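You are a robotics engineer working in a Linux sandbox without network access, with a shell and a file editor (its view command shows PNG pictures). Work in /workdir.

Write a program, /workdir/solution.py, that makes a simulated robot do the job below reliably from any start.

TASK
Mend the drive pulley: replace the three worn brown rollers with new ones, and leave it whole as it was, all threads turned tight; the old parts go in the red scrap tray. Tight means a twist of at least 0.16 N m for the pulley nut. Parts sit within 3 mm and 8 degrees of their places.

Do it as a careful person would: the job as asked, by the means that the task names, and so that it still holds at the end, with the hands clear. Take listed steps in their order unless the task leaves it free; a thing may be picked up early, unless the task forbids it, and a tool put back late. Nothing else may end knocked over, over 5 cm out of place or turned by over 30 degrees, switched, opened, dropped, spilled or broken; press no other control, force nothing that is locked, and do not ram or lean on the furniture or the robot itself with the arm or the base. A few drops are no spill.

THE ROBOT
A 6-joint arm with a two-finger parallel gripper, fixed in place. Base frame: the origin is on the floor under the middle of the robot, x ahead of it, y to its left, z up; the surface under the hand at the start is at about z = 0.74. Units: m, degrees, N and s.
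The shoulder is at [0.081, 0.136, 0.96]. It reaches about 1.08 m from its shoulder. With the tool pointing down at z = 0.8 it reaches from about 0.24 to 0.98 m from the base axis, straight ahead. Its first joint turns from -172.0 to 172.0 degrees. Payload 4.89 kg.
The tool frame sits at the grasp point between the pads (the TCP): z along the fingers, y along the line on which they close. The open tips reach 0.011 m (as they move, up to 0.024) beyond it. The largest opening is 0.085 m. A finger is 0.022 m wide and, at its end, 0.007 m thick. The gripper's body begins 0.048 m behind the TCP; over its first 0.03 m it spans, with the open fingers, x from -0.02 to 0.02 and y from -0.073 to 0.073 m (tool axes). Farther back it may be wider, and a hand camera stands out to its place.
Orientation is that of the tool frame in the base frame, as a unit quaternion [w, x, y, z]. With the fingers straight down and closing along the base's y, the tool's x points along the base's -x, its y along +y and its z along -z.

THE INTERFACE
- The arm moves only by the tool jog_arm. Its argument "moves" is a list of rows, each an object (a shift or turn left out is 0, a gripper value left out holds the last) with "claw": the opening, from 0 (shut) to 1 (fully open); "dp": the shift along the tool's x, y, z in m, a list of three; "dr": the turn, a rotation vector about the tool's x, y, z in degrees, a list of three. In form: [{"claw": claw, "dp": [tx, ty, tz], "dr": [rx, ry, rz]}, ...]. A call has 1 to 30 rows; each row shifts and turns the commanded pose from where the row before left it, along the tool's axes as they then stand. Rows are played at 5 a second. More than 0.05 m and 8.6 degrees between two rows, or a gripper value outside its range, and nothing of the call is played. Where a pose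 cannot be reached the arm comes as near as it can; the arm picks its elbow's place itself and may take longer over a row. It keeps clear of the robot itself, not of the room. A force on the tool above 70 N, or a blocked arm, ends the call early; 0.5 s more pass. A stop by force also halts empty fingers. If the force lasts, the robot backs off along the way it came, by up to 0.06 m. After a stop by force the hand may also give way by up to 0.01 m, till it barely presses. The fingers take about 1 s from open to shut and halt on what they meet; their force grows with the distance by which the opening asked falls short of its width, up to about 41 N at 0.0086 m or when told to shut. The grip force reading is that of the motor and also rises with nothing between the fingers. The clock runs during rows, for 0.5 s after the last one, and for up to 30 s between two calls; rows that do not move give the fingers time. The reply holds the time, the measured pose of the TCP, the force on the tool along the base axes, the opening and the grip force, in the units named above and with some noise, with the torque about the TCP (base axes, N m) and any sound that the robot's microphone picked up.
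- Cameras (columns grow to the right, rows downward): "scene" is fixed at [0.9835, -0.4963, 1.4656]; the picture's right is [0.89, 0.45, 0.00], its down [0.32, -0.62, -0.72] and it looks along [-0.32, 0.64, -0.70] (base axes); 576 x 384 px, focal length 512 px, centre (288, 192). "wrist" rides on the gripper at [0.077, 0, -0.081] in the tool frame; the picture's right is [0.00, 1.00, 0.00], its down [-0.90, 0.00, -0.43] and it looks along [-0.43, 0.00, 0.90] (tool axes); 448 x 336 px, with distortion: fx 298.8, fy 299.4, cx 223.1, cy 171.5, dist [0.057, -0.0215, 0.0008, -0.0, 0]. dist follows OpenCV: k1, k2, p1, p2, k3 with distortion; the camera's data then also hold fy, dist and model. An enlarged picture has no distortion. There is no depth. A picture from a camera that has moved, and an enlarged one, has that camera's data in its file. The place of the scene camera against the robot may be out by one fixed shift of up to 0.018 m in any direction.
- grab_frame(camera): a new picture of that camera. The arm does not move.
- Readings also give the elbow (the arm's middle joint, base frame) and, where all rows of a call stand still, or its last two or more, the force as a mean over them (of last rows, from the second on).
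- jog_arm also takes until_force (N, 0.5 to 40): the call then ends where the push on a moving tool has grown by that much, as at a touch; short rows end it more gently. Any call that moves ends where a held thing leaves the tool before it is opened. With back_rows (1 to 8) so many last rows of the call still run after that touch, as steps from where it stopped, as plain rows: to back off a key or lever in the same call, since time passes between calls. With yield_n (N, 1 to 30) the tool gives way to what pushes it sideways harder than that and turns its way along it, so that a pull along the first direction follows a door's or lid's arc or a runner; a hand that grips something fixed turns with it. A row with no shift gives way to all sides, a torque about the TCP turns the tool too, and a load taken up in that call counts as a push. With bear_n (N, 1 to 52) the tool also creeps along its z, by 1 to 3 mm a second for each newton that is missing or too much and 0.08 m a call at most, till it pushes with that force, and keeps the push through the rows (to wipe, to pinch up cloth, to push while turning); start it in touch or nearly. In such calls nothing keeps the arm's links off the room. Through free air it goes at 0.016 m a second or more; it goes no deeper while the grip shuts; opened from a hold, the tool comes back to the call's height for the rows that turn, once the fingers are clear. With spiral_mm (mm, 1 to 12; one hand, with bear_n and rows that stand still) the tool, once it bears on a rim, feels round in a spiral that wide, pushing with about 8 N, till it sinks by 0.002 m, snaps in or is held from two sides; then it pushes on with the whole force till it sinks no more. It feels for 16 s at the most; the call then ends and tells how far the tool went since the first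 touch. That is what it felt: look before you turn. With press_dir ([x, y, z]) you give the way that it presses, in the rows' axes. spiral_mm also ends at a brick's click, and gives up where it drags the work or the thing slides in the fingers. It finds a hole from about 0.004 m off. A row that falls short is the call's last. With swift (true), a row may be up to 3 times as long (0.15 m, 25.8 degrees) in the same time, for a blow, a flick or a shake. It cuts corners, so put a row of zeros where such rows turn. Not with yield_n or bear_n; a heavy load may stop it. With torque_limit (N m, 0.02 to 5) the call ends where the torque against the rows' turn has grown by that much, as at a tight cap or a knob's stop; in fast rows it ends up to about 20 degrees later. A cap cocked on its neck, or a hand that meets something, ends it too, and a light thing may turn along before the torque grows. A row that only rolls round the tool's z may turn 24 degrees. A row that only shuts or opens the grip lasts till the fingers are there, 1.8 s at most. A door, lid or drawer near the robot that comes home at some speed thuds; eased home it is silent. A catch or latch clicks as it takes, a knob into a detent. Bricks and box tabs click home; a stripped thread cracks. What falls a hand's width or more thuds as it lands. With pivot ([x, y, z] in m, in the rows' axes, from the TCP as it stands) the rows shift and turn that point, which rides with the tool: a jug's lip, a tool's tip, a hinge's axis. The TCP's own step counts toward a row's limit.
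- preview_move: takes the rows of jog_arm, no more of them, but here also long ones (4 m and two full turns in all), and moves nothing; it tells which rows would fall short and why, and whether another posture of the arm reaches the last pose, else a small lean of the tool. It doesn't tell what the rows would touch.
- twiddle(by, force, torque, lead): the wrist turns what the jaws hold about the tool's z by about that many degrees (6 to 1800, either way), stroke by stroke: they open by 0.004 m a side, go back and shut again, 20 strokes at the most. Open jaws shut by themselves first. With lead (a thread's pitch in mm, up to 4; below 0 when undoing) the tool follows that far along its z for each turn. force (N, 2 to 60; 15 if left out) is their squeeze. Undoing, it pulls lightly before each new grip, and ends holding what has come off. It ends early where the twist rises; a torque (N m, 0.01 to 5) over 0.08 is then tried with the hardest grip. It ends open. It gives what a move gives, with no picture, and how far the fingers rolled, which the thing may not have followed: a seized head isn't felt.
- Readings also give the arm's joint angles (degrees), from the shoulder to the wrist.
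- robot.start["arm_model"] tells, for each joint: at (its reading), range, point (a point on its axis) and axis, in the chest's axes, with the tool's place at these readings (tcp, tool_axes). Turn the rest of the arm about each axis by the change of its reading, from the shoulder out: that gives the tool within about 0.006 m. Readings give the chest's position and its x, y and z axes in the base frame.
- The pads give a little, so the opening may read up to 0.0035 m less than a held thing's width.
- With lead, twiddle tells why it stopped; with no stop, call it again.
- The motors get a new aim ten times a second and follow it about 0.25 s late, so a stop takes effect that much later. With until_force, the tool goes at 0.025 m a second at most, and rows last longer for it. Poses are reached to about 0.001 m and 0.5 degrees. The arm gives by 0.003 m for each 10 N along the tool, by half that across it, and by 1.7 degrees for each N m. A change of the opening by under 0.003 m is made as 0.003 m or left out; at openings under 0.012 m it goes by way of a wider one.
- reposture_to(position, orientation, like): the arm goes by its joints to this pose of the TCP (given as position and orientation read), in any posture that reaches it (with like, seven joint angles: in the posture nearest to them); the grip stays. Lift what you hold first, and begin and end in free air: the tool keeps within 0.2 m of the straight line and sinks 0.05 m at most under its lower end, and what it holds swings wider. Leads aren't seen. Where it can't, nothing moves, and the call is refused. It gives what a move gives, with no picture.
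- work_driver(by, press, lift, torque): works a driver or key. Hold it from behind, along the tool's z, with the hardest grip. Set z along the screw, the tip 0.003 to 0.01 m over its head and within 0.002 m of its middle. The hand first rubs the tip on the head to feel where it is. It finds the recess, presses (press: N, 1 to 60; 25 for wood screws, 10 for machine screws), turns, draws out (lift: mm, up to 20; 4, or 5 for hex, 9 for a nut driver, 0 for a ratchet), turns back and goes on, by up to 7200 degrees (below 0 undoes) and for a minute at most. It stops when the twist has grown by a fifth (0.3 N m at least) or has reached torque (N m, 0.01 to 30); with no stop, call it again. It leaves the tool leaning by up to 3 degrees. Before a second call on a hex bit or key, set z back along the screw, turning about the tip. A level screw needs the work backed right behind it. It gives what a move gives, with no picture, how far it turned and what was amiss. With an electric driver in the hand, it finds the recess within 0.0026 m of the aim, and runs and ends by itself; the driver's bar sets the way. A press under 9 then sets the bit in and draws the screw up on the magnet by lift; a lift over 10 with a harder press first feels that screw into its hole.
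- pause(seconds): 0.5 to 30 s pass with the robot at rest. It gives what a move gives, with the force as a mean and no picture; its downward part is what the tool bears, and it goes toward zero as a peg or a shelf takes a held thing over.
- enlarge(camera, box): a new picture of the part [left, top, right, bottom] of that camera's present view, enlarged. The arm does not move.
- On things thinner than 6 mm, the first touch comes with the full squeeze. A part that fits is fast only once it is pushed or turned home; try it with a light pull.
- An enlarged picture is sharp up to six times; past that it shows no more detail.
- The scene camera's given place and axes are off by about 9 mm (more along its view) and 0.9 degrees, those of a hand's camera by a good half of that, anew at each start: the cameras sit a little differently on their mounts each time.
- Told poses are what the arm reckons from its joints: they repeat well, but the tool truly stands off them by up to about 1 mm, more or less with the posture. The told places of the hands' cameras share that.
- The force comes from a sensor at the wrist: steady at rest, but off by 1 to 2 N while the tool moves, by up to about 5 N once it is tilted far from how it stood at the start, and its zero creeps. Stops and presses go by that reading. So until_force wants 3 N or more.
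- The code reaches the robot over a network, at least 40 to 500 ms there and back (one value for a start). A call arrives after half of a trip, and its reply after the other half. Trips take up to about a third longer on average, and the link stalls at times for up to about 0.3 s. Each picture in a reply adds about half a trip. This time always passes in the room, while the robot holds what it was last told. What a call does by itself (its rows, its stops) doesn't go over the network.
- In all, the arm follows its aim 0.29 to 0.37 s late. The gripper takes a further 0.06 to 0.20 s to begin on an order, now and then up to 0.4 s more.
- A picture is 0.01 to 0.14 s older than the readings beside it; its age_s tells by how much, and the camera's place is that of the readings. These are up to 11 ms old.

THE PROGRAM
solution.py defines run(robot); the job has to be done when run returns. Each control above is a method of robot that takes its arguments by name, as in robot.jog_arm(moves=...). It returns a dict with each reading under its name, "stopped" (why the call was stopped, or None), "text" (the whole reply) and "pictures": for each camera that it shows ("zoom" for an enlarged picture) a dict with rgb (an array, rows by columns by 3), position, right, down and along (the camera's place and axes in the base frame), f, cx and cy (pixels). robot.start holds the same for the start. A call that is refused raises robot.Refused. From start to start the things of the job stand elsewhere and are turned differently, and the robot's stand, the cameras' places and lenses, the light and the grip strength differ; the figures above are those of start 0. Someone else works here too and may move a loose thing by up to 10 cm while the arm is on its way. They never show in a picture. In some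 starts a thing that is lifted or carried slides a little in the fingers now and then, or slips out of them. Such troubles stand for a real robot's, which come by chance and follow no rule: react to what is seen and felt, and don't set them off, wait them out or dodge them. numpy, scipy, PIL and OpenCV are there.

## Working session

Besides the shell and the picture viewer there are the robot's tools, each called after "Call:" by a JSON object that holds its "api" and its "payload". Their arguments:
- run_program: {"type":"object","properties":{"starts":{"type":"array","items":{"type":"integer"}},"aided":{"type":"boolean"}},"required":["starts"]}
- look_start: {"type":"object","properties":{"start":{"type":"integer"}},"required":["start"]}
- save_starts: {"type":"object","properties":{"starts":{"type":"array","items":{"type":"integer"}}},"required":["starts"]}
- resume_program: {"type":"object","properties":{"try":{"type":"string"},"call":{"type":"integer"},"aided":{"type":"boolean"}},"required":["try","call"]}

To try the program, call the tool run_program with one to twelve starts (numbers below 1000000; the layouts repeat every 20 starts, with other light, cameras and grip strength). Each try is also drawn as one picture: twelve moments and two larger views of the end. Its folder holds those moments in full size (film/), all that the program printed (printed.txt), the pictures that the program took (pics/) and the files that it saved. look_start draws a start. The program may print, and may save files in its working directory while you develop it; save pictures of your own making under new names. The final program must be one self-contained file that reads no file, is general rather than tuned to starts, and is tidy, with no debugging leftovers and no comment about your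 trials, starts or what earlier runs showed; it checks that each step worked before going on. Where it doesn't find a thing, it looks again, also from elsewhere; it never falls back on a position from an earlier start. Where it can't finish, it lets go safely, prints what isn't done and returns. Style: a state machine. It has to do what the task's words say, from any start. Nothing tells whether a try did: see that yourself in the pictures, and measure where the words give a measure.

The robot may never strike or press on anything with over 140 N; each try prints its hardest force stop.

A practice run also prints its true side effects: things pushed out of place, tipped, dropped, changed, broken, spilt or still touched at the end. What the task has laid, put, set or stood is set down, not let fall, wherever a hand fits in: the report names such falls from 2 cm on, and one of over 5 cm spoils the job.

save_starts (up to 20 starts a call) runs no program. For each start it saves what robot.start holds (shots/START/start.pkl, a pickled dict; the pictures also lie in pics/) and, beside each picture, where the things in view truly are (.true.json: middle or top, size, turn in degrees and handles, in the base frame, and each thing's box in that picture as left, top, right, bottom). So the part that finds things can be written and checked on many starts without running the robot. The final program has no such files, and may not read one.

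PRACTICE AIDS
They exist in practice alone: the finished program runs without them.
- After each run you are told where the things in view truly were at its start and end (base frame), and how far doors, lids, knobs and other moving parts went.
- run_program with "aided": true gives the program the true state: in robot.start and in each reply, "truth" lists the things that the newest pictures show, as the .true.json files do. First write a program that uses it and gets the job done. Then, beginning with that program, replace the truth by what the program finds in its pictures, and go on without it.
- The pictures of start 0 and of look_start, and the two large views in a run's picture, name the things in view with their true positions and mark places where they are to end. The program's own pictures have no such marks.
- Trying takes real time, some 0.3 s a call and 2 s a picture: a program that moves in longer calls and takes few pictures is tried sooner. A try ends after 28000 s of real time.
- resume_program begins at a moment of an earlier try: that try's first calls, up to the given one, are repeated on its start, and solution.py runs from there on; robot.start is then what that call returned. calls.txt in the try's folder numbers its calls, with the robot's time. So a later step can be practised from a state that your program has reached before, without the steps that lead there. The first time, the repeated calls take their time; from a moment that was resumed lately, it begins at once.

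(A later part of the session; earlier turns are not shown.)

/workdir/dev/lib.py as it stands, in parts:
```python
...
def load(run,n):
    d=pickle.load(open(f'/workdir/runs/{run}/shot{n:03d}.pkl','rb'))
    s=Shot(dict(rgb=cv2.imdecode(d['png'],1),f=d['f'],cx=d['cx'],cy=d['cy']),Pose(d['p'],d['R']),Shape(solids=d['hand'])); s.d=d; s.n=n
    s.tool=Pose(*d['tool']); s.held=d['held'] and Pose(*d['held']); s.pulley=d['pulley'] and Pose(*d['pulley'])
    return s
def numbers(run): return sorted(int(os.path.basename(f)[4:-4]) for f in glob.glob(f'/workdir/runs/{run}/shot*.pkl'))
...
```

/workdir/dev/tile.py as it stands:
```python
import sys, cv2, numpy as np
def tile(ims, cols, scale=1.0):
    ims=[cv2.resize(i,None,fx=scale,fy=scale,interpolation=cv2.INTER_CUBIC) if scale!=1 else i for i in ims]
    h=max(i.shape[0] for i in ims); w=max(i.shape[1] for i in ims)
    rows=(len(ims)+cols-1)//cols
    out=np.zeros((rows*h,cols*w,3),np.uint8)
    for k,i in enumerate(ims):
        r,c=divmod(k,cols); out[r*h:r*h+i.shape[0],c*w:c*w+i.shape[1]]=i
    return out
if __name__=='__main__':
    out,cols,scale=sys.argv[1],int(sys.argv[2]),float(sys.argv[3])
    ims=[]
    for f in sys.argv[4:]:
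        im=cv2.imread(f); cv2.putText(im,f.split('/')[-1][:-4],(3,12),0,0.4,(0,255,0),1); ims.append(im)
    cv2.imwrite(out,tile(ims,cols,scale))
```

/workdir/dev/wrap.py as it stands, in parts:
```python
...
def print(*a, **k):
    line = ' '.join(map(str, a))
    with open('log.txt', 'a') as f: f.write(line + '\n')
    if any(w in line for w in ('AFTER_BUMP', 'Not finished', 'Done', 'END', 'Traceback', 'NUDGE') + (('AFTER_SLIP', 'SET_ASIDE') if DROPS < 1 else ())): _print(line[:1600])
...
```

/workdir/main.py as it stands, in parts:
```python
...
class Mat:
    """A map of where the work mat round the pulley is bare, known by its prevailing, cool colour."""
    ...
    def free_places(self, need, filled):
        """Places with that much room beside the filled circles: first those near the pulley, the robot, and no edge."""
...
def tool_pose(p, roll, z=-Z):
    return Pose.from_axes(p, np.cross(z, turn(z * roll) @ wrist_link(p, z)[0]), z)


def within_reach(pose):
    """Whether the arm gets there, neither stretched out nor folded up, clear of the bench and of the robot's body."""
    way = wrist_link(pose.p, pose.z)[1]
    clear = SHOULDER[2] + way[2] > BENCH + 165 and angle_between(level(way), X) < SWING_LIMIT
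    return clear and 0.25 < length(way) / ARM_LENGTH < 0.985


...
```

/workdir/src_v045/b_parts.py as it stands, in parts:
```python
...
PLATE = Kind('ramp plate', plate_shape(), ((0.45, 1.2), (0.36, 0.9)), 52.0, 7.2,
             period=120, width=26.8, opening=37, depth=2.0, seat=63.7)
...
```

View /workdir/dev/o.png

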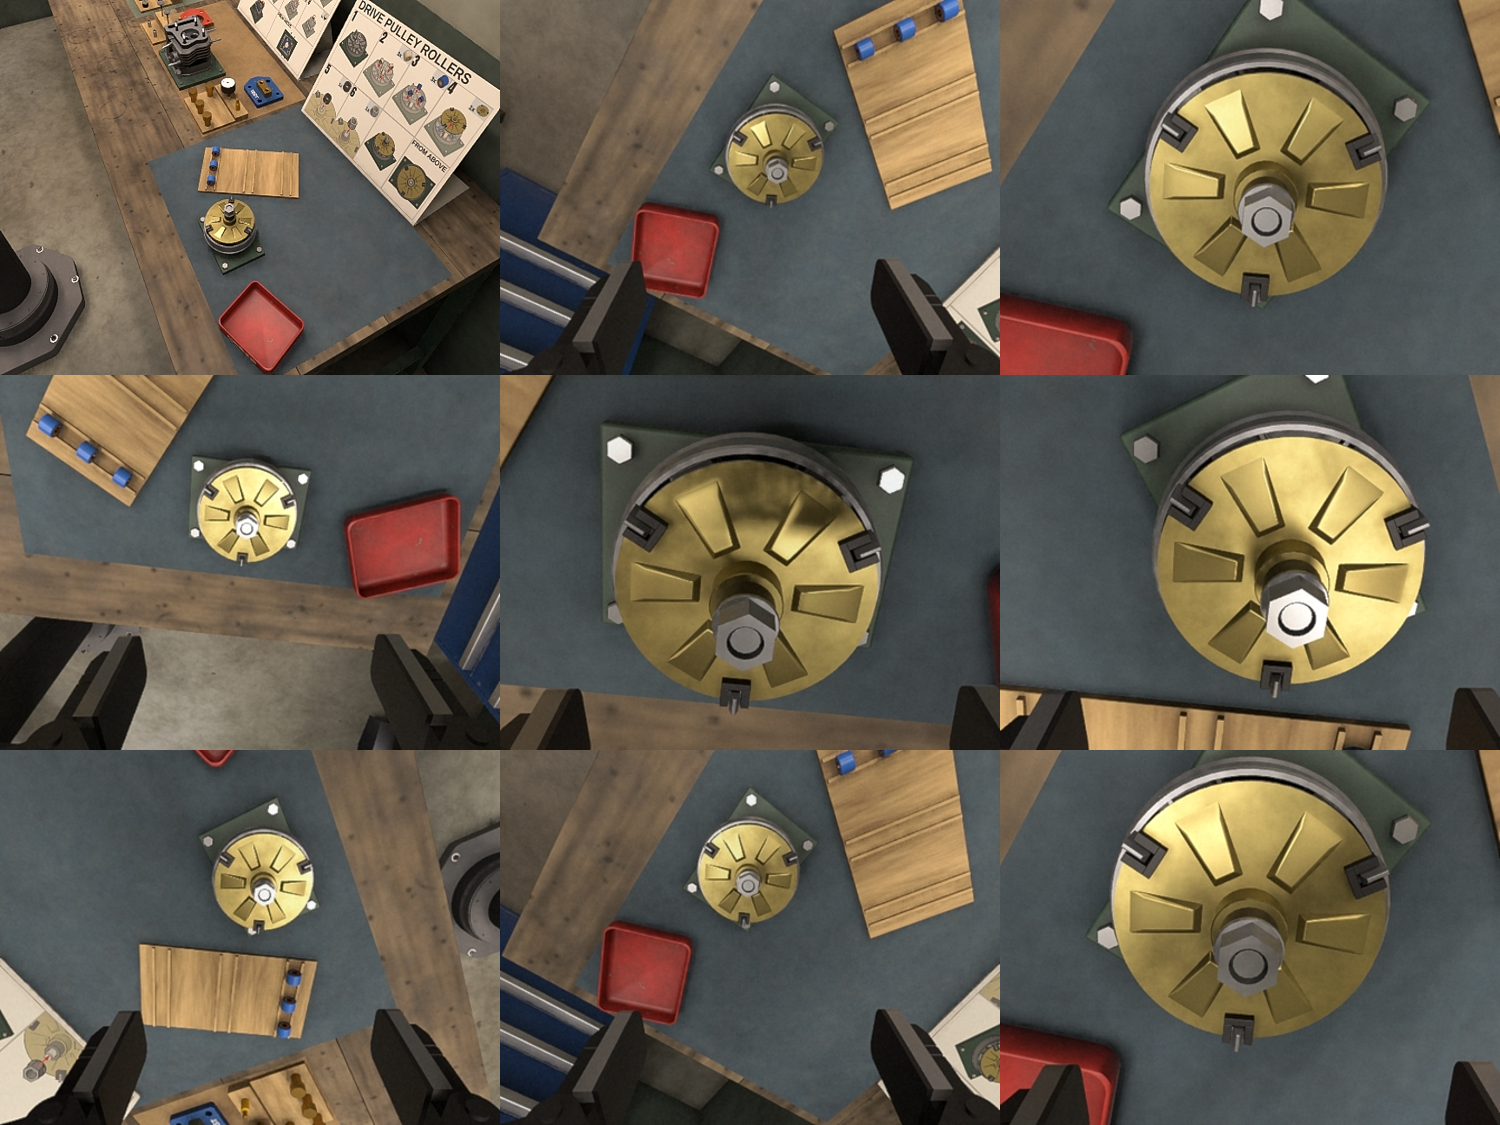

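```bash
cd /workdir; sed -n 280,510p src/e_job.py
```

```text
    def feel_top(self):
        """Touch the top of the nut, and tell how much higher it is than expected."""
        touch = tool_pose(self.pulley.p + Z * (NUT.seat + NUT.half + tip_reach(0)), 0)
        self.arm.travel(touch.moved(Z * 22), self.bench + TRAVEL, opening=0)
        left = self.arm.feel(touch, 10, force=3.0)
        self.arm.move(touch.moved(Z * 25))
        if left is None:
            raise Stuck('the pulley nut is not where the pictures show it')
        return left

    # ------------------------------------------------------------------------------------------------------ the stages

    def find_pulley(self):
        middle = np.append(SHOULDER[:2], self.bench + PLATE.seat)
        guesses = [place for _, place in spots(self.eyes.scene(), PULLEY, middle, 950, 3)]
        for guess in guesses + [middle + 650 * bearing(angle) for angle in (0, -30, 30, -60, 60, -90, 90)]:
            shot = self.look(guess, HIGH, 300, 0, 20)
            for _, place in spots(shot, PULLEY, guess, 300, 2):
                coverage, pose = match_afar(self.look(place, HIGH, 80, 0, 20), PULLEY, Pose(place), 25, LYING)
                if coverage > SEEN - 0.1:
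                    self.pulley = Pose.upright(np.append(pose.p[:2], self.bench), pose.yaw)
                    return self.survey
        raise Stuck('the drive pulley is nowhere to be seen')

    def calibrate(self, close):
        """Correct the poses of the pulley and the wrist camera together; tell how well the close shots then agree."""
        shots, plate = close + self.overviews, self.pulley.raised_to(self.bench + PLATE.seat)
        starts = [match_afar(shot, PULLEY, plate, 25, LYING)[1] for shot in shots]
        plate, fix = fit(shots, PULLEY.shape, plate, (20, 20, 0, 0, 0, 5, 6, 6, 10, 1, 1, 1), starts=starts)
        self.pulley = plate.moved(-Z * PLATE.seat)
        self.eyes.fix *= fix
        for shot in shots:
            shot.camera *= fix
        return min(shot.coverage(PULLEY.shape, plate) for shot in close)

    def survey(self):
        """See the pulley from three sides, feel its height, and so learn where it and the wrist camera truly are."""
        plate, close, self.overviews = self.pulley.moved(Z * PLATE.seat), [], []
        for roll, heights in (120, (HIGH, LOW)), (-120, (LOW, HIGH)), (0, (HIGH, LOW)):
            for height in heights:
                shot = self.look(plate.p, height, 300 if height == HIGH else 68, roll, 15 if height == HIGH else 24)
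                (self.overviews if height == HIGH else close).append(shot)
        self.calibrate(close)
        self.bench += self.feel_top()
        if self.calibrate(close) < SURE and self.calibrate(close) < FAINT:
            self.count_setback('the views of the pulley do not agree')
            self.eyes.fix = Pose()
            return self.find_pulley
        self.mat = Mat(self.overviews, self.pulley.p)
        for part in self.plate, self.spacer, self.nut:
            part.pose = part.seat = self.pulley.moved(Z * part.kind.seat)
            part.seated, part.spot = True, self.free_spot(part)
        self.nut.pose = match_turned(close[-1], NUT, self.nut.seat, 1, ON_A_LEVEL)[1]
        return self.next_step

    def look_inside(self, roll):
        return self.look(self.pulley.p + Z * POCKET_HEIGHT, LOW, 68, roll, 10)

    def inspect(self):
        """Look into the open pulley, find the worn rollers and the tray, and plan the exchange."""
        pockets, hiders = self.pockets(), HOUSING.at(self.pulley).plain()
        for roll in None, 60, -60:
            shot = self.look_inside(roll)
            shares = [shot.colour_share(WORN, pocket, hiders) for pocket in pockets]
            order = np.argsort(shares)[::-1]
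            if shares[order[2]] > 2 * shares[order[3]] + 0.1:
                break
        else:
            raise Stuck('the worn rollers cannot be told from the others')
        self.find(self.tray)
        worn, sound = ([Part(kind, pockets[i], pockets[i], True) for i in sorted(numbers)]
                       for kind, numbers in ((WORN, order[:3]), (SOUND, order[3:])))
        new = [Part(NEW, seat=roller.seat) for roller in worn]
        self.parts += worn + sound + new
        self.rollers = sound + new
        self.steps = [Step(roller, 'tray') for roller in worn] + [Step(roller, 'pulley') for roller in new]
        return self.stage_done

    def lies_well(self, roller):
        """Whether the roller shows in its pocket, and not rather with one end up on the pocket's wall."""
        kind, seat, hiders = roller.kind, roller.seat, self.surroundings(roller)
        shot = self.eyes.wrist(seat.p, kind.radius + 14)
        coverage, pose = match_known(shot, kind, seat, 3, ON_A_LEVEL, hiders)
        cocked = [seat.moved(Z * 2).turned(np.cross(seat.z, Z) * tilt) for tilt in (18, -18, 35, -35)]
        rival = match(shot, kind.shape, cocked, 3, (3, 3, 1, 5, 5, 5), hiders)[0]
        return coverage > max(FAINT, rival - 0.12) and sits(pose, seat)

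    def check_rollers(self):
        """See that all six rollers lie in their pockets, and plan the closing."""
        astray = self.rollers
        for roll in None, 60, -60:
            self.look_inside(roll)
            astray = [roller for roller in astray if not self.lies_well(roller)]
            if not astray:
                self.steps = [Step(part, 'pulley') for part in (self.plate, self.spacer, self.nut)]
                return self.stage_done
        self.count_setback('a roller does not stay in its pocket')
        for roller in astray:
            roller.seated = False
            self.steps.append(Step(roller, 'pulley'))
        return self.next_step

    def check_all(self):
        """Feel that the nut stands as low as it did at first, and see that the worn rollers are still in the tray."""
        if self.feel_top() > 1.5:
            self.steps = [Step(self.nut, 'mat'), Step(self.nut, 'pulley')]
        else:
            for roller in self.look_into_tray():
                self.find(roller)
            self.steps = [Step(roller, 'tray') for roller in self.scrapped if not self.in_tray(roller.pose.p)]
            self.scrapped = [roller for roller in self.scrapped if self.in_tray(roller.pose.p)]
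        if not self.steps:
            return self.finish
        self.count_setback('the work does not pass its check')
        return self.next_step

    def next_step(self):
        return self.locate if self.steps else self.stages[0][1]

    def stage_done(self):
        self.stages.pop(0)
        return self.next_step

    def step_done(self):
        self.steps.pop(0)
        return self.next_step

    # --------------------------------------------------------------------------------------------------- taking a part

    def roomiest(self, holds, opening, roll=0.0):
        """Of the holds that the arm can get to, the cheapest, counting also roll and lack of room for the hand."""
        around, best, lowest = self.surroundings(self.part), None, math.inf

        def room(hold, tool):
            points = tool.apply(hand_points(hold.opening or opening))
            heights = points[:, 2] - self.bench
            return min(around.distance(points[heights < SHAFT_TOP + 8]), heights.min())

        holds = [hold for hold in holds if abs(roll_of(hold.tool)) < ROLL_LIMIT and within_reach(hold.tool)]
        costs = [hold.cost + abs(roll_of(hold.tool) - roll) for hold in holds]
        for cost, hold in sorted(zip(costs, holds), key=lambda pair: pair[0]):
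            if cost < lowest:
                hover = self.hover(hold.tool)
                cost += np.interp(room(hold, hold.tool), (-20, -1, 0, 3), (7000, 1200, 250, 0))
                cost += 0 if within_reach(hover) else 700
                if cost < lowest and room(hold, hover) > 1:
                    best, lowest = hold, cost
        if not best:
            raise Stuck(f'the hand has no room to bring the {self.step}')
        return best

    def hover(self, tool):
        """The tool's pose drawn back along its axis, to where the fingers are clear of the part and of the shaft."""
        back = 30.0
        if self.over_pulley(tool.p):
            back = max(back, min(70.0, self.bench + SHAFT_TOP + 26 - tool.p[2]))
        return tool.moved(-tool.z * back)

    def best_hold(self, roll=None):
        """The hold to use on the present part; the threaded nut is taken so as to leave the wrist a long stroke."""
        part, pose = self.part, self.part.pose
        if part.seated and part.kind.rolls:     # the fingers pass between the guide fin and the next rollers
            inwards = (1.2, 2.0, 0.4)[len(self.step.misses) % 3]
            pose = pose.moved(inwards * unit(level(self.pulley.p - pose.p)))
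        holds = [hold for hold in holds_on(part.kind, pose) if not (part.seated and hold.cost)]
        if part.kind.radius < 20 and not part.seated and (self.step.misses or self.over_pulley(pose.p, 25)):
            holds += makeshift_holds(part.kind, pose)
        for hold in holds:
            hold.cost += sum(200 for miss in self.step.misses if length(miss.p - hold.tool.p) < 4
                             and abs(miss.y @ hold.tool.y) > 0.95)
        if roll is None and part is self.nut and self.threaded:
            roll = ROLL_LIMIT if self.step.goal == 'mat' else -ROLL_LIMIT
        return self.roomiest(holds, 0, roll or 0.0)

    def line_up(self, tool, opening=None):
        """Get onto the line along which the tool goes to that pose."""
        here = self.arm.pose
        over = tool.moved(-tool.z * np.clip((tool.p - here.p) @ tool.z, 20, 70))
        wider = opening and abs(opening - self.arm.width) > 2.5
        if wider or length(over.p - here.p) > 4 or length(turn_vector(over.R.T @ here.R)) > 4:
            self.arm.travel(over, self.bench + TRAVEL, opening=opening if wider else None)

    def locate(self):
        self.count_try()
        part, roll = self.part, (-100, None, 100)[self.step.tries % 3]      # each try looks from another side
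        if not part.seated:
            self.first_shot = self.find(part, roll)
            if self.arm.pose.p[2] > self.bench + HIGH - 10:     # seen from afar only
                self.first_shot = self.find(part, roll)
            part.seated = part.kind.rolls and self.in_pocket(part.pose)
        return self.approach

    def approach(self):
        """Hover over the part and take a second look, which gives its height and shows that it is still there."""
        part, kind = self.part, self.part.kind
        hold = self.best_hold()
        self.arm.travel(self.hover(hold.tool), self.bench + TRAVEL, opening=hold.opening, settle=True)
        shot, hiders = self.eyes.wrist(part.pose.p, kind.radius + 14), self.surroundings(part)
        if part.seated:
            coverage, pose = match_known(shot, kind, part.pose, 3, ON_A_LEVEL, hiders)
            if part is self.nut:
                pose = Pose(part.pose.p, pose.R)
            there = coverage > FAINT and (not kind.rolls or self.in_pocket(pose))
        else:
            coverage, pose = match_both(self.first_shot, shot, kind, part.pose, hiders)
            there = coverage > (SEEN if self.step.tries < 3 else SEEN - 0.1) and not self.ruled_out(pose.p, part)
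        if not there:
            part.doubts += (part.pose.p,)
            part.seated = part is self.nut and self.threaded
            return self.locate
        self.note(part, pose)
        self.hold = self.best_hold(roll_of(hold.tool))
        return self.grasp

    def close_on_part(self):
        """Shut the fingers, and tell whether they have the part as planned."""
        kind, width = self.part.kind, self.hold.width
        self.idle_push = self.arm.push
        self.arm.shut()
        least, most = (width - 1.5, width + 1.5) if width == kind.width else (2 * kind.half - 2, width + 3)
        if not least < self.arm.width < most:
            self.arm.open(max(self.hold.opening, self.arm.width + 5))
            return False
        self.arm.grip, self.part.doubts = self.arm.width, ()
        held = self.arm.pose.inverse() * self.part.pose
        axis = Y * np.sign(held.z[1]) if kind.rolls and self.arm.width < kind.width + 1.5 else held.z * (1, 0, 1)
        self.held = held.moved(-Y * held.p[1]).turned(swing(held.z, axis))
        return True

    def comes_free(self):
```

```bash
cd /workdir; cat src/d_robot.py; cat dev/mk.sh; cat runs/047_start84924/pics/009_zoom.json; cat runs/047_start84924/calls.txt
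```

```text
# --------------------------------------------------------------------------------------------------------- the robot

FULL_OPENING = 85.0
ROLL_LIMIT, SWING_LIMIT = 166.0, 110.0     # of the last joint and of the first
SHOULDER = np.array([60.0, 0.0, 960.0])
ARM_OFFSET, ARM_LENGTH, WRIST_LINK, HAND_LENGTH = 134.0, 817.0, 100.0, 242.0


class Slipped(Exception):
    """The held part has left the fingers."""


class Bumped(Exception):
    """A move through free air met something or fell short."""


class Stuck(Exception):
    """The job cannot go on."""


def tip_reach(width):
    """How far the fingertips stand out beyond the TCP at that opening."""
    return math.sqrt(57.15 ** 2 - (width / 2 - 5.5) ** 2) - 32.9


def finger_blocks(width):
    tip, inner = tip_reach(width), width / 2
    return [((-11, 11), (inner, inner + 7.5), (tip - 6, tip)),
            ((-11, 11), (inner, inner + 14), (tip - 42, tip - 6)),
            ((-19, 19), (inner, inner + 28), (tip - 60, tip - 42)),
            ((-20, 20), (0, 73), (tip - 110, tip - 60))]


def hand_shape(width):
    """The fingers, a little oversize, as things that hide edges."""
    return join(block(*(np.add(side, (-0.7, 0.7)) for side in sides)) for sides in finger_blocks(width)).around(2)


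def hand_points(width):
    """Points on the fingers, the gripper's body and its camera, for judging how much room they have."""
    blocks = finger_blocks(width) + [((-65, 100), (0, 45), (-130, -72)), ((-45, 45), (0, 45), (-220, -130))]
    points = np.vstack([np.stack(np.meshgrid(*(np.linspace(*side, count) for side, count in zip(sides, (7, 4, 5)))), -1)
                        .reshape(-1, 3) for sides in blocks])
    return np.vstack([points, points * (1, -1, 1)])


def wrist_link(p, z):
    """Direction of the wrist's last link but one, from which the roll counts, and the way from shoulder to wrist."""
    wrist = p - HAND_LENGTH * z - SHOULDER
    radius = max(length(level(wrist)), ARM_OFFSET)
    side = bearing(math.degrees(math.atan2(wrist[1], wrist[0]) - math.asin(ARM_OFFSET / radius)) + 90)
    link = unit(np.cross(side, z))
    return link, wrist + WRIST_LINK * link - ARM_OFFSET * side


def roll_of(pose):
    link = wrist_link(pose.p, pose.z)[0]
    return math.degrees(math.atan2(np.cross(link, pose.x) @ pose.z, link @ pose.x))


def tool_pose(p, roll, z=-Z):
    return Pose.from_axes(p, np.cross(z, turn(z * roll) @ wrist_link(p, z)[0]), z)


def within_reach(pose):
    """Whether the arm gets there, neither stretched out nor folded up, clear of the bench and of the robot's body."""
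    way = wrist_link(pose.p, pose.z)[1]
    clear = SHOULDER[2] + way[2] > BENCH + 165 and angle_between(level(way), X) < SWING_LIMIT
    return clear and 0.25 < length(way) / ARM_LENGTH < 0.985


def drawn_in(pose):
    """The tool's pose, moved towards the robot by as little as brings it within reach."""
    poses = [pose.moved(unit(level(SHOULDER - pose.p)) * shift) for shift in range(0, 600, 10)]
    return next(filter(within_reach, poses), pose)


def rows_through(poses):
    steps = [a.inverse() * b for a, b in zip(poses, poses[1:])]
    return [{'dp': (step.p / 1000).tolist(), 'dr': turn_vector(step.R).tolist()} for step in steps]


def screw_rows(angle, step, axis):
    """Rows that turn the tool about that axis of its frame along the thread; above zero it is screwed in."""
    count = max(1, math.ceil(abs(angle) / step))
    share = axis * angle / count
    return [{'dp': (share * PITCH / 360e3).tolist(), 'dr': share.tolist()} for _ in range(count)]


def still(count):
    return [{'dp': [0.0, 0.0, 0.0]} for _ in range(count)]


class Arm:
    """Moves the tool, keeps its latest readings, and notices when a held part is lost."""

    def __init__(self, robot):
        self.robot = robot
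        self.grip = None
        self.read(robot.start)

    def read(self, reply):
        w, x, y, z = reply['orientation']
        self.pose = Pose(1000 * np.array(reply['position']), Rotation.from_quat([x, y, z, w]).as_matrix())
        self.width = 1000 * reply['gripper_width']
        self.push, self.twist = reply['force'][2], reply['torque'][2]
        self.joints = reply['joint angles']

    def play(self, rows, **options):
        """Play the rows, and tell whether they ran to their end."""
        for first in range(0, len(rows), 30):
            reply = self.robot.jog_arm(moves=rows[first:first + 30], **options)
            self.read(reply)
            if self.grip and reply['stopped'] and 'until_force' not in options:
                self.read(self.robot.jog_arm(moves=[{'claw': 0.0}]))
            if self.grip and self.width < self.grip / 2:
                self.grip = None
                raise Slipped
            if reply['stopped']:
                return False
        return True

    def between(self, start, goal, step, step_turn):
        """Poses on the straight way from start to goal, with the roll going round the way that the wrist can."""
        rolls = roll_of(start), roll_of(goal)
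        angle = abs(rolls[1] - rolls[0]) + angle_between(start.z, goal.z)
        angle += angle_between(level(start.p - SHOULDER), level(goal.p - SHOULDER))
        count = max(1, math.ceil(length(goal.p - start.p) / step), math.ceil(angle / step_turn))
        return [tool_pose(start.p + share * (goal.p - start.p), rolls[0] + share * (rolls[1] - rolls[0]),
                          unit(start.z + share * (goal.z - start.z))) for share in np.arange(1, count + 1) / count]

    def move(self, *goals, opening=None, settle=False):
        """Go through the goals in free air."""
        poses = [self.pose]
        for goal in goals:
            poses += self.between(poses[-1], goal, 24 if self.grip else 45, 15 if self.grip else 22)
            poses.append(poses[-1])
        rows = rows_through(poses if settle else poses[:-1]) + still(settle)
        if opening is not None and not self.grip:
            rows[0]['claw'] = opening / FULL_OPENING
        whole = self.play(rows, swift=any(length(row.get('dr', 0)) > 8.5 for row in rows))
        short = length(self.pose.p - goals[-1].p)
        if whole and short > 10 and min(self.pose.p[2], goals[-1].p[2]) > BENCH + 280:
            self.swing_to(goals[-1])
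        elif whole and 10 < short < 30:
            whole = self.play(rows_through([self.pose, *self.between(self.pose, goals[-1], 10, 8)]))
        if not whole or length(self.pose.p - goals[-1].p) > 10:
            raise Bumped

    def swing_to(self, goal):
        """Go there by the joints, for where the robot's own body bars the straight way."""
        x, y, z, w = Rotation.from_matrix(goal.R).as_quat()
        with suppress(self.robot.Refused):
            self.read(self.robot.reposture_to(position=(goal.p / 1000).tolist(), orientation=[w, x, y, z],
                                              like=[*self.joints[:6], roll_of(goal)]))

    def travel(self, goal, height, opening=None, settle=False):
        """Rise to that height at least, cross over, and come down on the goal."""
        turning = abs(roll_of(goal) - roll_of(self.pose)) + angle_between(goal.z, self.pose.z)
        if length(np.cross(goal.p - self.pose.p, goal.z)) < 12 and turning < 12:
            return self.move(goal, opening=opening, settle=settle)
        heights = sorted({height, max(height, self.pose.p[2] - 30, goal.p[2] - 30)})
        up, down = ([drawn_in(pose.raised_to(z)) for z in heights if pose.p[2] < z - 2] for pose in (self.pose, goal))
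        if self.pose.p[2] < height - 20 and opening is not None and not self.grip:
            self.move(up.pop(0))
        return self.move(*up, *down[::-1], goal, opening=opening, settle=settle)

    def feel(self, goal, beyond, force=4.0, along=None):
        """Line up and go to the goal and beyond, by default along the tool, till a touch; return the way left to go."""
        along = goal.z if along is None else along
        for end in 16.0, -beyond:     # the halt on the way takes the backlash out of the last stretch
            way = (goal.p - self.pose.p) @ along
            if end > 0 and way < end + 8:
                continue
            marks = [*np.arange(way, 6, -5.0), *np.arange(min(way, 6), end, -1.5)]
            marks = [mark for mark in marks if end < mark < way] + [end]
            poses = self.between(self.pose, goal.moved(-along * way), 5, 5)
            poses += [goal.moved(-along * mark) for mark in marks]
            if not self.play(rows_through([self.pose] + poses), until_force=force):
                return (goal.p - self.pose.p) @ along
        return None

    def shut(self):
        self.play([{'claw': 0.0}])

    def open(self, opening):
        self.grip = None
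        self.play([{'claw': opening / FULL_OPENING}])


class Eyes:
    """Takes enlarged pictures, and knows where the wrist camera sits on the hand."""

    def __init__(self, robot, arm):
        self.robot, self.arm = robot, arm
        self.lens = robot.start['pictures']['wrist']
        told = self.told(self.lens)
        self.mount = arm.pose.inverse() * told
        self.offset = (told.p - arm.pose.p) @ told.R
        self.fix = Pose()

    @staticmethod
    def told(picture):
        axes = np.column_stack([picture[name] for name in ('right', 'down', 'along')])
        return Pose(1000 * np.array(picture['position']), Rotation.from_matrix(axes).as_matrix())

    def scene(self):
        picture = self.robot.grab_frame(camera='scene')['pictures']['scene']
        return Shot(picture, self.told(picture), Shape())

    def wrist(self, target, half):
        """A shot that shows at least half that far to each side of the target, as far as the camera's view goes."""
        local = (self.arm.pose * self.mount * self.fix).inverse().apply(target)
        size = np.array(self.lens['rgb'].shape[1::-1])
        box = size * np.clip(2 * half * self.lens['f'] / local[2] / size[1], 1 / 6, 1)
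        middle = np.array([self.lens['cx'], self.lens['cy']]) + self.lens['f'] * local[:2] / local[2]
        corner = np.clip(middle - box / 2, 0, size - box)
        reply = self.robot.enlarge(camera='wrist', box=[int(value) for value in (*corner, *(corner + box))])
        picture = reply['pictures']['zoom']
        axes = self.told(picture).R
        camera = Pose(self.arm.pose.p + axes @ self.offset, axes) * self.fix
        return Shot(picture, camera, hand_shape(self.arm.width).at(self.arm.pose))

    def viewpoint(self, target, height, roll, slant):
        """The tool's pose, at that height and roll, from which the target shows that far from straight below."""
        pose = tool_pose(np.append(target[:2], height), roll)
        camera = (pose * self.mount).p
        shift = pose.x * ((camera[2] - target[2]) * math.tan(math.radians(slant)) - self.mount.p[0])
        return drawn_in(tool_pose(pose.p + shift, roll))

#!/bin/bash
# mk.sh [STOP_AT] [VERBOSE]   builds solution.py with the development wrapper; mk.sh final builds it without
cd /workdir; cat src/[a-z]_*.py > main.py
if [ "$1" = final ]; then cp main.py solution.py; else { cat main.py; echo; echo "STOP_AT='$1'; VERBOSE=${2:-0}; DROPS=${3:-0}; SEED=${4:-0}"; cat dev/wrap.py; } > solution.py; fi
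python3 -m py_compile solution.py && wc -l main.py
{"position": [0.747, -0.562, 1.1408], "right": [0.1292, -0.9917, -0.0009], "down": [-0.8938, -0.1168, 0.4331], "along": [-0.4296, -0.0551, -0.9013], "f": 301.4, "cx": 223.0, "cy": 169.7, "age_s": 0.049}1 0.1 s grab_frame
2 3.9 s jog_arm
3 4.1 s enlarge
4 5.7 s jog_arm
5 5.9 s enlarge
6 10.8 s jog_arm
7 10.9 s enlarge
8 13.1 s jog_arm
9 13.3 s enlarge
10 16.8 s jog_arm
11 17.0 s enlarge
12 19.2 s jog_arm
13 19.3 s enlarge
14 21.9 s jog_arm
15 22.1 s enlarge
16 24.2 s jog_arm
17 24.4 s enlarge
18 41.5 s jog_arm
19 44.5 s jog_arm
20 45.6 s jog_arm
21 65.1 s jog_arm
```

```bash
cd /workdir; cat dev/wrap.py; cat dev/lib.py
```

```text
# ===== development wrapper =====
import pickle as _pickle, time as _time, traceback as _tb
_G = dict(t=0.0, truth=[], n=0, shots=[], calls=0)
_print = print; _log = []
def print(*a, **k):
    line = ' '.join(map(str, a))
    with open('log.txt', 'a') as f: f.write(line + '\n')
    if any(w in line for w in ('AFTER_BUMP', 'Not finished', 'Done', 'END', 'Traceback', 'NUDGE') + (('AFTER_SLIP', 'SET_ASIDE') if DROPS < 1 else ())): _print(line[:1600])
_NAMES = {'worn roller': 'worn brown roller', 'new roller': 'new blue roller', 'scrap tray': 'red scrap tray', 'drive pulley': 'ramp plate'}
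def _f(v, d=1): return '[' + ' '.join(f'{x:.{d}f}' for x in v) + ']'
class _Robot:
    def __init__(s, robot):
        s._r = robot; s.Refused = robot.Refused; s.start = robot.start
    def __getattr__(s, name):
        def call(**kw):
            job = _G['job']
            if 0 < DROPS < 1 and name == 'jog_arm' and _G.get('state') == 'carry' and job.arm.grip and len(kw['moves']) > 3 and not getattr(job.step, 'dropped', 0) and _G['rng'].random() < DROPS:
                job.step.dropped = 1; k = int(_G['rng'].integers(1, len(kw['moves']) - 1)); rows = [dict(m) for m in kw['moves'][:k + 1]]
                rows[k]['claw'] = (job.arm.width + 4) / 85
                r = s._r.jog_arm(**dict(kw, moves=rows)); r = s._r.jog_arm(moves=[{'claw': 0.0}]); r['stopped'] = f'SIMULATED drop at row {k} of {len(kw["moves"])}'; _G['calls'] += 1
            else: r = getattr(s._r, name)(**kw)
            _G['calls'] += 1
            if 'time' in r: _G['t'] = r['time']
            if r.get('pictures'): _G['truth'] = r.get('truth') or []
            if name == 'jog_arm' and (VERBOSE or r['stopped'] and 'as much as was asked' not in r['stopped']):
                print(f"      c{_G['calls']} t{r['time']} jog{len(kw['moves'])} p{_f(np.array(r['position'])*1e3)} j7 {r['joint angles'][6]} F{_f(r['force'])} Tz {r['torque'][2]} w {r['gripper_width']*1e3:.1f} {(r['stopped'] or '')[:110]}")
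            if name == 'jog_arm':
                for l in r['text'].split('\n'):
                    if 'sound' in l.lower() or 'microphone' in l.lower() or 'hear' in l.lower(): print('      SOUND', _G['t'], l[:150])
            return r
        return call
def _true(kind, p):
    T = [t for t in _G['truth'] if t['name'] == _NAMES.get(kind.name, kind.name) and 'centre' in t]
    if not T: return 'no truth'
    t = min(T, key=lambda t: length(np.array(t['centre']) * 1e3 - p))
    return f"err{_f(p - np.array(t['centre']) * 1e3)} yaw {t['yaw']:.0f} tilt {t['tilt']}"
_shot_init = Shot.__init__
def _init(s, picture, camera, hand):
    _shot_init(s, picture, camera, hand); s.n = _G['calls']
    _pickle.dump(dict(png=cv2.imencode('.png', picture['rgb'])[1], f=picture['f'], cx=picture['cx'], cy=picture['cy'], p=camera.p, R=camera.R, hand=hand.solids, truth=_G['truth'],
                      tool=(_G['job'].arm.pose.p, _G['job'].arm.pose.R), width=_G['job'].arm.width, state=_G.get('state'), step=str(_G['job'].steps[0]) if _G['job'].steps else '',
                      parts=[(q.kind.name, q.pose and (q.pose.p, q.pose.R)) for q in _G['job'].parts], pulley=_G['job'].pulley and (_G['job'].pulley.p, _G['job'].pulley.R),
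                      held=_G['job'].held and (_G['job'].held.p, _G['job'].held.R)), open(f'shot{s.n:03d}.pkl', 'wb'))
Shot.__init__ = _init
_match = match
def match(shot, shape, poses, *a, **k):
    c, pose = _match(shot, shape, poses, *a, **k)
    kinds = [q for q in (NUT, SPACER, PLATE, WORN, NEW, SOUND, TRAY, PULLEY) if q.shape is shape]
    if kinds: print(f"    s{shot.n} {kinds[0].name} cov {c:.2f} at{_f(pose.p)} d{_f(pose.p - poses[0].p)} yaw {pose.yaw:.1f} axis{_f(pose.z, 2)} {_true(kinds[0], pose.p) if shot.n == _G['calls'] else ''}")
    return c, pose
_fit = fit
def fit(shots, shape, pose, spread, hiders=Shape(), *a, **k):
    r = _fit(shots, shape, pose, spread, hiders, *a, **k)
    if len(shots) > 1:
        kind = [q for q in (NUT, SPACER, PLATE, WORN, NEW, SOUND, TRAY, PULLEY) if q.shape is shape]
        print(f"    joint at{_f(r[0].p)} yaw {r[0].yaw:.1f} axis{_f(r[0].z, 2)}", _true(kind[0], r[0].p) if kind else '', f"fix{_f(r[1].p, 2)}{_f(turn_vector(r[1].R), 2)}" if len(spread) > 6 else 'cov' + _f([s.coverage(shape, r[0], hiders) for s in shots], 2))
    return r
_both = match_both
def match_both(first, second, kind, pose, hiders):
    global print
    keep = print; print = lambda *a, **k: None
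    try: c, r = _both(first, second, kind, pose, hiders)
    finally: print = keep
    print(f"    joint at{_f(r.p)} yaw {r.yaw:.1f} axis{_f(r.z, 2)} {_true(kind, r.p)} cov {c:.2f}\n    s{first.n} first")
    return c, r
_feel = Arm.feel
def _feel2(s, goal, *a, **k):
    left = _feel(s, goal, *a, **k); print(f"    feel left {left if left is None else round(left, 1)} off{_f(s.pose.p - goal.p)} F {s.push}"); return left
Arm.feel = _feel2
def _trace(name):
    old = getattr(Job, name)
    def new(s, *a):
        _G['state'] = name
        print(f"{_G['t']:.0f}s c{_G['calls']} {name.upper()} {s.steps[0] if s.steps else ''} w {s.arm.width:.1f} z {s.arm.pose.p[2]:.1f} roll {roll_of(s.arm.pose):.0f} F {s.arm.push} T {s.arm.twist}")
        if name == STOP_AT or STOP_AT == 'closing' and len(s.stages) == 1: return None
        if name == 'grasp' and s.hold.cost: print(f"    feel hold cost {s.hold.cost:.0f} room {s.surroundings(s.part).distance(s.hold.tool.apply(hand_points(s.hold.opening))):.1f} w {s.hold.width:.1f} depth {(s.hold.tool.p + s.hold.tool.z * tip_reach(s.hold.width) - s.part.pose.p) @ s.hold.tool.z:.1f}")
        if DROPS >= 1 and name == 'carry' and s.part.kind.rolls and not getattr(s.step, 'dropped', 0) and _G['rng'].random() < DROPS - 1:
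            s.step.dropped = 1; rng = _G['rng']; s.part.seated = False
            s.arm.move(s.arm.pose.raised_to(s.bench + TRAVEL))
            place = s.pulley.p + bearing(rng.uniform(0, 360)) * rng.uniform(24, 44) + Z * rng.uniform(95, TRAVEL)
            goal = tool_pose(place, rng.uniform(-90, 90))
            if HOUSING.at(s.pulley).distance(goal.apply(hand_points(20))) < 4: goal = goal.raised_to(s.bench + TRAVEL)
            s.arm.travel(goal, s.bench + TRAVEL, settle=True); s.arm.open(s.arm.width + 4); s.arm.shut()
            print('      SIMULATED drop over the pulley')
            raise Slipped
        return old(s, *a)
    setattr(Job, name, new)
for _n in 'find_pulley survey inspect check_rollers check_all locate approach grasp nudge carry set_aside align fit_in set_down release unscrew start_nut screw_on tighten after_slip after_bump finish give_up'.split():
    if hasattr(Job, _n): _trace(_n)
def run(robot):
    _G['rng'] = np.random.default_rng(int(robot.start['pictures']['wrist']['rgb'].sum()) + SEED)
    job = Job(_Robot(robot)); _G['job'] = job
    try: job.run()
    except Exception: print(_tb.format_exc()[-1500:] + 'Traceback')
    print('END t', _G['t'], 'bench', round(job.bench, 2), 'calls', _G['calls'])
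    if job.mat: cv2.imwrite('bare.png', job.mat.bare.astype(np.uint8) * 255)
import sys,pickle,json,glob,os,time,numpy as np,cv2
PARTS=sorted(glob.glob('/workdir/'+os.environ.get('SRC','src')+'/[a-z]_*.py'))
exec(compile(''.join(open(f).read() for f in PARTS),'/workdir/main.py','exec'))
if 'SRC' not in os.environ: open('/workdir/main.py','w').write(''.join(open(f).read() for f in PARTS))
from tile import tile
KINDS={k.name:k for k in (NUT,SPACER,PLATE,WORN,NEW,SOUND,TRAY,PULLEY)}
TN={'worn brown roller':WORN,'new blue roller':NEW,'red scrap tray':TRAY,'pulley nut':NUT,'spacer ring':SPACER,'ramp plate':PLATE,'white roller':SOUND}
def load(run,n):
    d=pickle.load(open(f'/workdir/runs/{run}/shot{n:03d}.pkl','rb'))
    s=Shot(dict(rgb=cv2.imdecode(d['png'],1),f=d['f'],cx=d['cx'],cy=d['cy']),Pose(d['p'],d['R']),Shape(solids=d['hand'])); s.d=d; s.n=n
    s.tool=Pose(*d['tool']); s.held=d['held'] and Pose(*d['held']); s.pulley=d['pulley'] and Pose(*d['pulley'])
    return s
def numbers(run): return sorted(int(os.path.basename(f)[4:-4]) for f in glob.glob(f'/workdir/runs/{run}/shot*.pkl'))
def draw(shot,items=(),k=1.0,hiders=Shape(),label=''):
    im=cv2.resize(shot.rgb[...,::-1].astype(np.uint8),None,fx=k,fy=k,interpolation=cv2.INTER_CUBIC if k>1 else cv2.INTER_AREA)
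    for (shape,pose),col in zip(items,[(0,255,0),(255,0,255),(0,255,255),(255,255,0)]*5):
        for u,v in (shot.outline(shape,pose,hiders)[1]+.5)*k-.5: cv2.circle(im,(int(u*16),int(v*16)),16,col,-1,cv2.LINE_AA,4)
    cv2.putText(im,f"{shot.n} {shot.d['state']} {label}",(3,12),0,0.4,(0,255,0),1)
    return im
def truths(shot,name): return [t for t in shot.d['truth'] if t['name']==name and 'centre' in t]
```

```bash
cd /workdir; dev/mk.sh locate 1 0 0
```

```text
1671 main.py
```

Call:
{"api": "run_program", "payload": {"starts": [84924], "aided": true}}

```text
start 84924: the program ran to its end; ended at 46 s after 20 calls; force stops 0; side effects: none; picture: runs/048_start84924/film.png
truly, at the start (base frame, m): new blue roller middle [0.708, -0.349, 0.756], turned 149.0 degrees; new blue roller middle [0.685, -0.386, 0.756], turned 149.0 degrees; new blue roller middle [0.662, -0.424, 0.756], turned 149.0 degrees; ramp plate middle [0.645, -0.57, 0.804], turned -90.0 degrees; spacer ring middle [0.645, -0.57, 0.817], turned -90.0 degrees; pulley nut middle [0.645, -0.57, 0.829], turned -90.0 degrees; red scrap tray top [0.617, -0.768, 0.744], turned -68.0 degrees; brass thumb nut middle [0.728, -0.147, 0.764], turned -90.0 degrees; brass thumb nut middle [0.728, -0.197, 0.764], turned -90.0 degrees; brass thumb nut middle [0.728, -0.247, 0.764], turned -90.0 degrees; brass thumb nut middle [0.778, -0.147, 0.764], turned -90.0 degrees; pressure gauge middle [0.821, -0.18, 0.77], turned -90.0 degrees; nut board middle [0.773, -0.196, 0.748], turned -90.0 degrees
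truly, at the end (base frame, m): new blue roller middle [0.662, -0.424, 0.756], turned 149.0 degrees; ramp plate middle [0.645, -0.57, 0.804], turned -90.0 degrees; spacer ring middle [0.645, -0.57, 0.817], turned -90.0 degrees; pulley nut middle [0.645, -0.57, 0.829], turned -90.0 degrees; red scrap tray top [0.617, -0.768, 0.744], turned -68.0 degrees; roller board middle [0.762, -0.433, 0.745], turned -121.0 degrees; red scrap tray middle [0.617, -0.768, 0.754], turned -68.0 degrees; brass thumb nut middle [0.728, -0.197, 0.764], turned -90.0 degrees; nut board middle [0.773, -0.196, 0.748], turned -90.0 degrees; brass thumb nut middle [0.728, -0.147, 0.764], turned -90.0 degrees
END t 45.7 bench 739.82 calls 20
```

```bash
cd /workdir; cat runs/048_start84924/log.txt | cut -c1-200 | tail -30; ls runs/048_start84924; python3 -c "
import cv2,numpy as np
a=cv2.imread('runs/048_start84924/bare.png'); cv2.imwrite('dev/o.png',cv2.resize(a,None,fx=3,fy=3,interpolation=0))"
```

```text
    s13 drive pulley cov 0.90 at[645.1 -570.0 803.9] d[0.0 -0.1 -0.0] yaw 30.3 axis[0.01 -0.06 1.00] 
    s13 drive pulley cov 0.88 at[645.4 -569.6 802.4] d[0.0 -0.8 2.3] yaw 30.3 axis[0.01 -0.06 1.00] 
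    s13 drive pulley cov 0.87 at[645.8 -569.0 800.0] d[0.1 -1.2 3.8] yaw 30.3 axis[0.01 -0.07 1.00] 
    s13 drive pulley cov 0.81 at[646.0 -568.2 797.4] d[0.0 -1.4 5.0] yaw 30.3 axis[0.01 -0.08 1.00] 
    s13 drive pulley cov 0.79 at[646.4 -567.2 793.8] d[0.1 -1.5 5.3] yaw 30.2 axis[0.00 -0.09 1.00] 
    s13 drive pulley cov 0.78 at[646.6 -566.4 790.7] d[-0.0 -1.7 6.0] yaw 30.3 axis[0.01 -0.09 1.00] 
    s13 drive pulley cov 0.61 at[647.1 -565.9 786.3] d[0.2 -2.3 5.4] yaw 30.6 axis[0.01 -0.10 1.00] 
    s13 drive pulley cov 0.63 at[648.0 -565.5 779.0] d[0.8 -2.9 2.0] yaw 31.2 axis[-0.05 -0.07 1.00] 
    s13 drive pulley cov 0.90 at[644.8 -571.1 806.8] d[-0.7 -0.0 -0.5] yaw 30.5 axis[0.01 -0.05 1.00] 
    s15 drive pulley cov 0.89 at[645.1 -568.8 804.8] d[0.0 0.5 1.3] yaw 30.2 axis[0.00 -0.00 1.00] 
    s15 drive pulley cov 0.72 at[642.3 -564.0 824.1] d[1.2 -0.7 -7.9] yaw 30.3 axis[0.06 -0.04 1.00] 
    s15 drive pulley cov 0.76 at[642.0 -564.6 820.6] d[0.3 -0.6 -7.6] yaw 30.4 axis[0.02 -0.03 1.00] 
    s15 drive pulley cov 0.79 at[642.2 -564.9 819.0] d[-0.1 -0.1 -5.2] yaw 30.4 axis[0.02 -0.03 1.00] 
    s15 drive pulley cov 0.80 at[642.3 -565.2 817.4] d[-0.5 0.4 -2.9] yaw 30.4 axis[0.02 -0.02 1.00] 
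    s15 drive pulley cov 0.83 at[642.6 -565.6 815.8] d[-0.8 0.8 -0.7] yaw 30.3 axis[0.02 -0.02 1.00] 
    s15 drive pulley cov 0.89 at[644.6 -568.2 807.9] d[0.6 -0.9 -4.7] yaw 30.2 axis[0.00 -0.00 1.00] 
    s15 drive pulley cov 0.89 at[644.9 -568.7 806.2] d[0.4 -0.6 -2.5] yaw 30.2 axis[0.00 -0.00 1.00] 
    s15 drive pulley cov 0.88 at[645.0 -568.8 805.2] d[-0.0 0.0 0.4] yaw 30.2 axis[0.00 -0.00 1.00] 
    s15 drive pulley cov 0.88 at[645.1 -569.0 804.0] d[-0.5 0.6 3.1] yaw 30.2 axis[0.00 -0.00 1.00] 
    s15 drive pulley cov 0.89 at[645.3 -569.2 802.6] d[-0.9 1.2 5.5] yaw 30.3 axis[0.01 0.00 1.00] 
    s15 drive pulley cov 0.88 at[645.5 -569.6 800.3] d[-1.2 1.6 7.1] yaw 30.3 axis[0.01 0.00 1.00] 
    s15 drive pulley cov 0.79 at[646.6 -571.0 795.1] d[-0.7 1.0 5.8] yaw 30.2 axis[-0.01 0.02 1.00] 
    s15 drive pulley cov 0.70 at[647.2 -571.6 790.9] d[-0.6 1.2 5.5] yaw 30.2 axis[-0.02 0.00 1.00] 
    s15 drive pulley cov 0.63 at[646.5 -572.1 786.7] d[-1.9 1.4 5.2] yaw 30.7 axis[-0.05 0.01 1.00] 
    s15 drive pulley cov 0.61 at[645.1 -573.8 780.0] d[-3.9 0.5 2.4] yaw 29.0 axis[0.04 0.02 1.00] 
    s15 drive pulley cov 0.89 at[644.9 -568.7 806.0] d[-0.4 -0.4 -1.9] yaw 30.2 axis[0.00 -0.00 1.00] 
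    joint at[645.1 -569.2 803.5] yaw 30.1 axis[0.00 -0.00 1.00] err[0.1 0.8 -0.5] yaw -90 tilt 0 fix[0.15 -0.08 0.16][0.00 -0.04 0.12]
    s17 pulley nut cov 0.96 at[645.1 -569.2 829.3] d[-0.1 0.1 0.0] yaw 28.6 axis[0.00 -0.00 1.00] 
46s c20 LOCATE pulley nut to the mat w 0.0 z 884.6 roll 0 F 1.0 T -0.02
END t 45.7 bench 739.82 calls 20
bare.png
calls.txt
film
film.png
log.txt
pics
printed.txt
shot001.pkl
shot003.pkl
shot005.pkl
shot007.pkl
shot009.pkl
shot011.pkl
shot013.pkl
shot015.pkl
shot017.pkl
solution.py
```

View /workdir/dev/o.png

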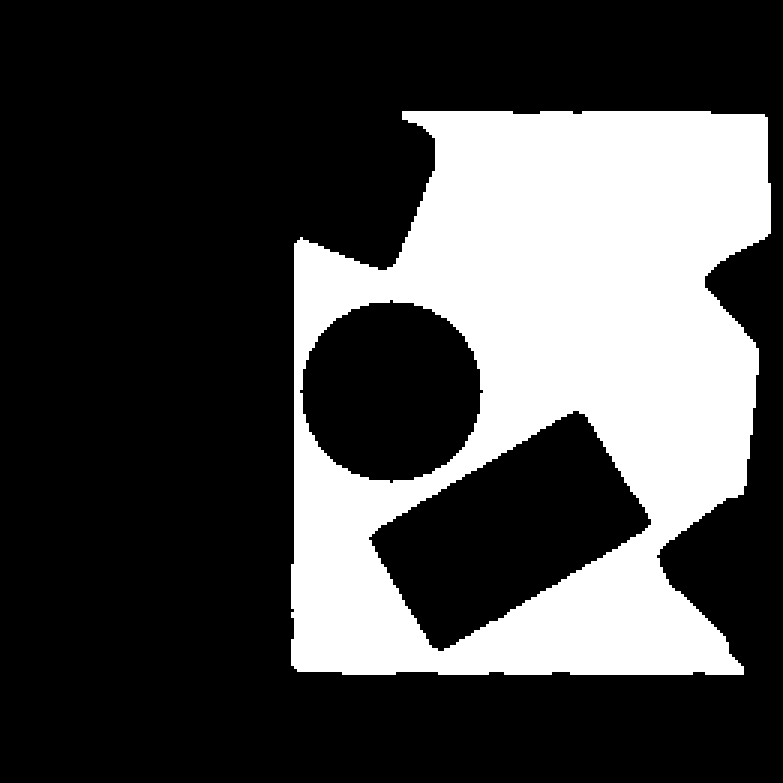

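```bash
cd /workdir/dev; cat > matchk.py <<'E'
from lib import *
def overviews(run):
    ns=[n for n in numbers(run) if load(run,n).d['state']=='survey']
    S=[load(run,n) for n in ns[:6]]
    return [s for s in S if s.tool.p[2]>1000]
def study(run):
    S=overviews(run); last=[n for n in numbers(run)][-1]
    pulley=load(run,last).pulley
    m=Mat(S,pulley.p)
    P=m.free_places(PLATE.radius+8,[])
    ok=np.array([within_reach(tool_pose(p+Z*60,0)) for p in P])
    return m,P,ok,pulley
if __name__=='__main__':
    m,P,ok,pulley=study(sys.argv[1])
    print(len(P),ok.sum(),P[ok][:3], pulley.p)
    im=np.zeros(m.bare.shape+(3,),np.uint8); im[m.border]=(80,80,160); im[m.bare]=(200,200,200)
    R=np.array([[within_reach(tool_pose(p+Z*60,0)) for p in row[::2]] for row in m.places[::2]])
    R=cv2.resize(R.astype(np.uint8),m.bare.shape[::-1],interpolation=0)>0
    im[R]=im[R]//2+np.uint8((0,60,0))
    for p,o in zip(P,ok):
        i=np.round((p-m.places[0,0])[:2]/3).astype(int); im[i[1],i[0]]=(0,255,255) if o else (255,0,0)
    cv2.imwrite('o.png',cv2.resize(im,None,fx=3,fy=3,interpolation=0))
E
python3 matchk.py 048_start84924; grep -n "radius\|PLATE" ../src/b_parts.py | head -40
```

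```text
4334 34 [[ 585.9710405  -355.22965708  740.        ]
 [ 582.9710405  -358.22965708  740.        ]
 [ 582.9710405  -355.22965708  740.        ]] [ 654.9710405  -574.22965708  740.        ]
23:    radius: float
73:PLATE = Kind('ramp plate', plate_shape(), ((0.45, 1.2), (0.36, 0.9)), 52.0, 7.2,
90:    return PLATE.shape + (stack + rim).at(Pose(-Z * PLATE.seat))
93:PULLEY = Kind('drive pulley', whole_pulley(), PLATE.colour, PLATE.radius, PLATE.half, period=120)
98:    step = 15 if kind.radius < 20 else 2.5
108:    if kind.radius > 20:
117:    return spins(kind) + tilted([15, 30, 45, 60] if kind.radius > 20 else [25, 50, 70], 30)
134:    angle = math.degrees(math.atan2(kind.radius, kind.half))
141:    return kind.half * upright + kind.radius * math.sqrt(max(0.0, 1 - upright ** 2))
```

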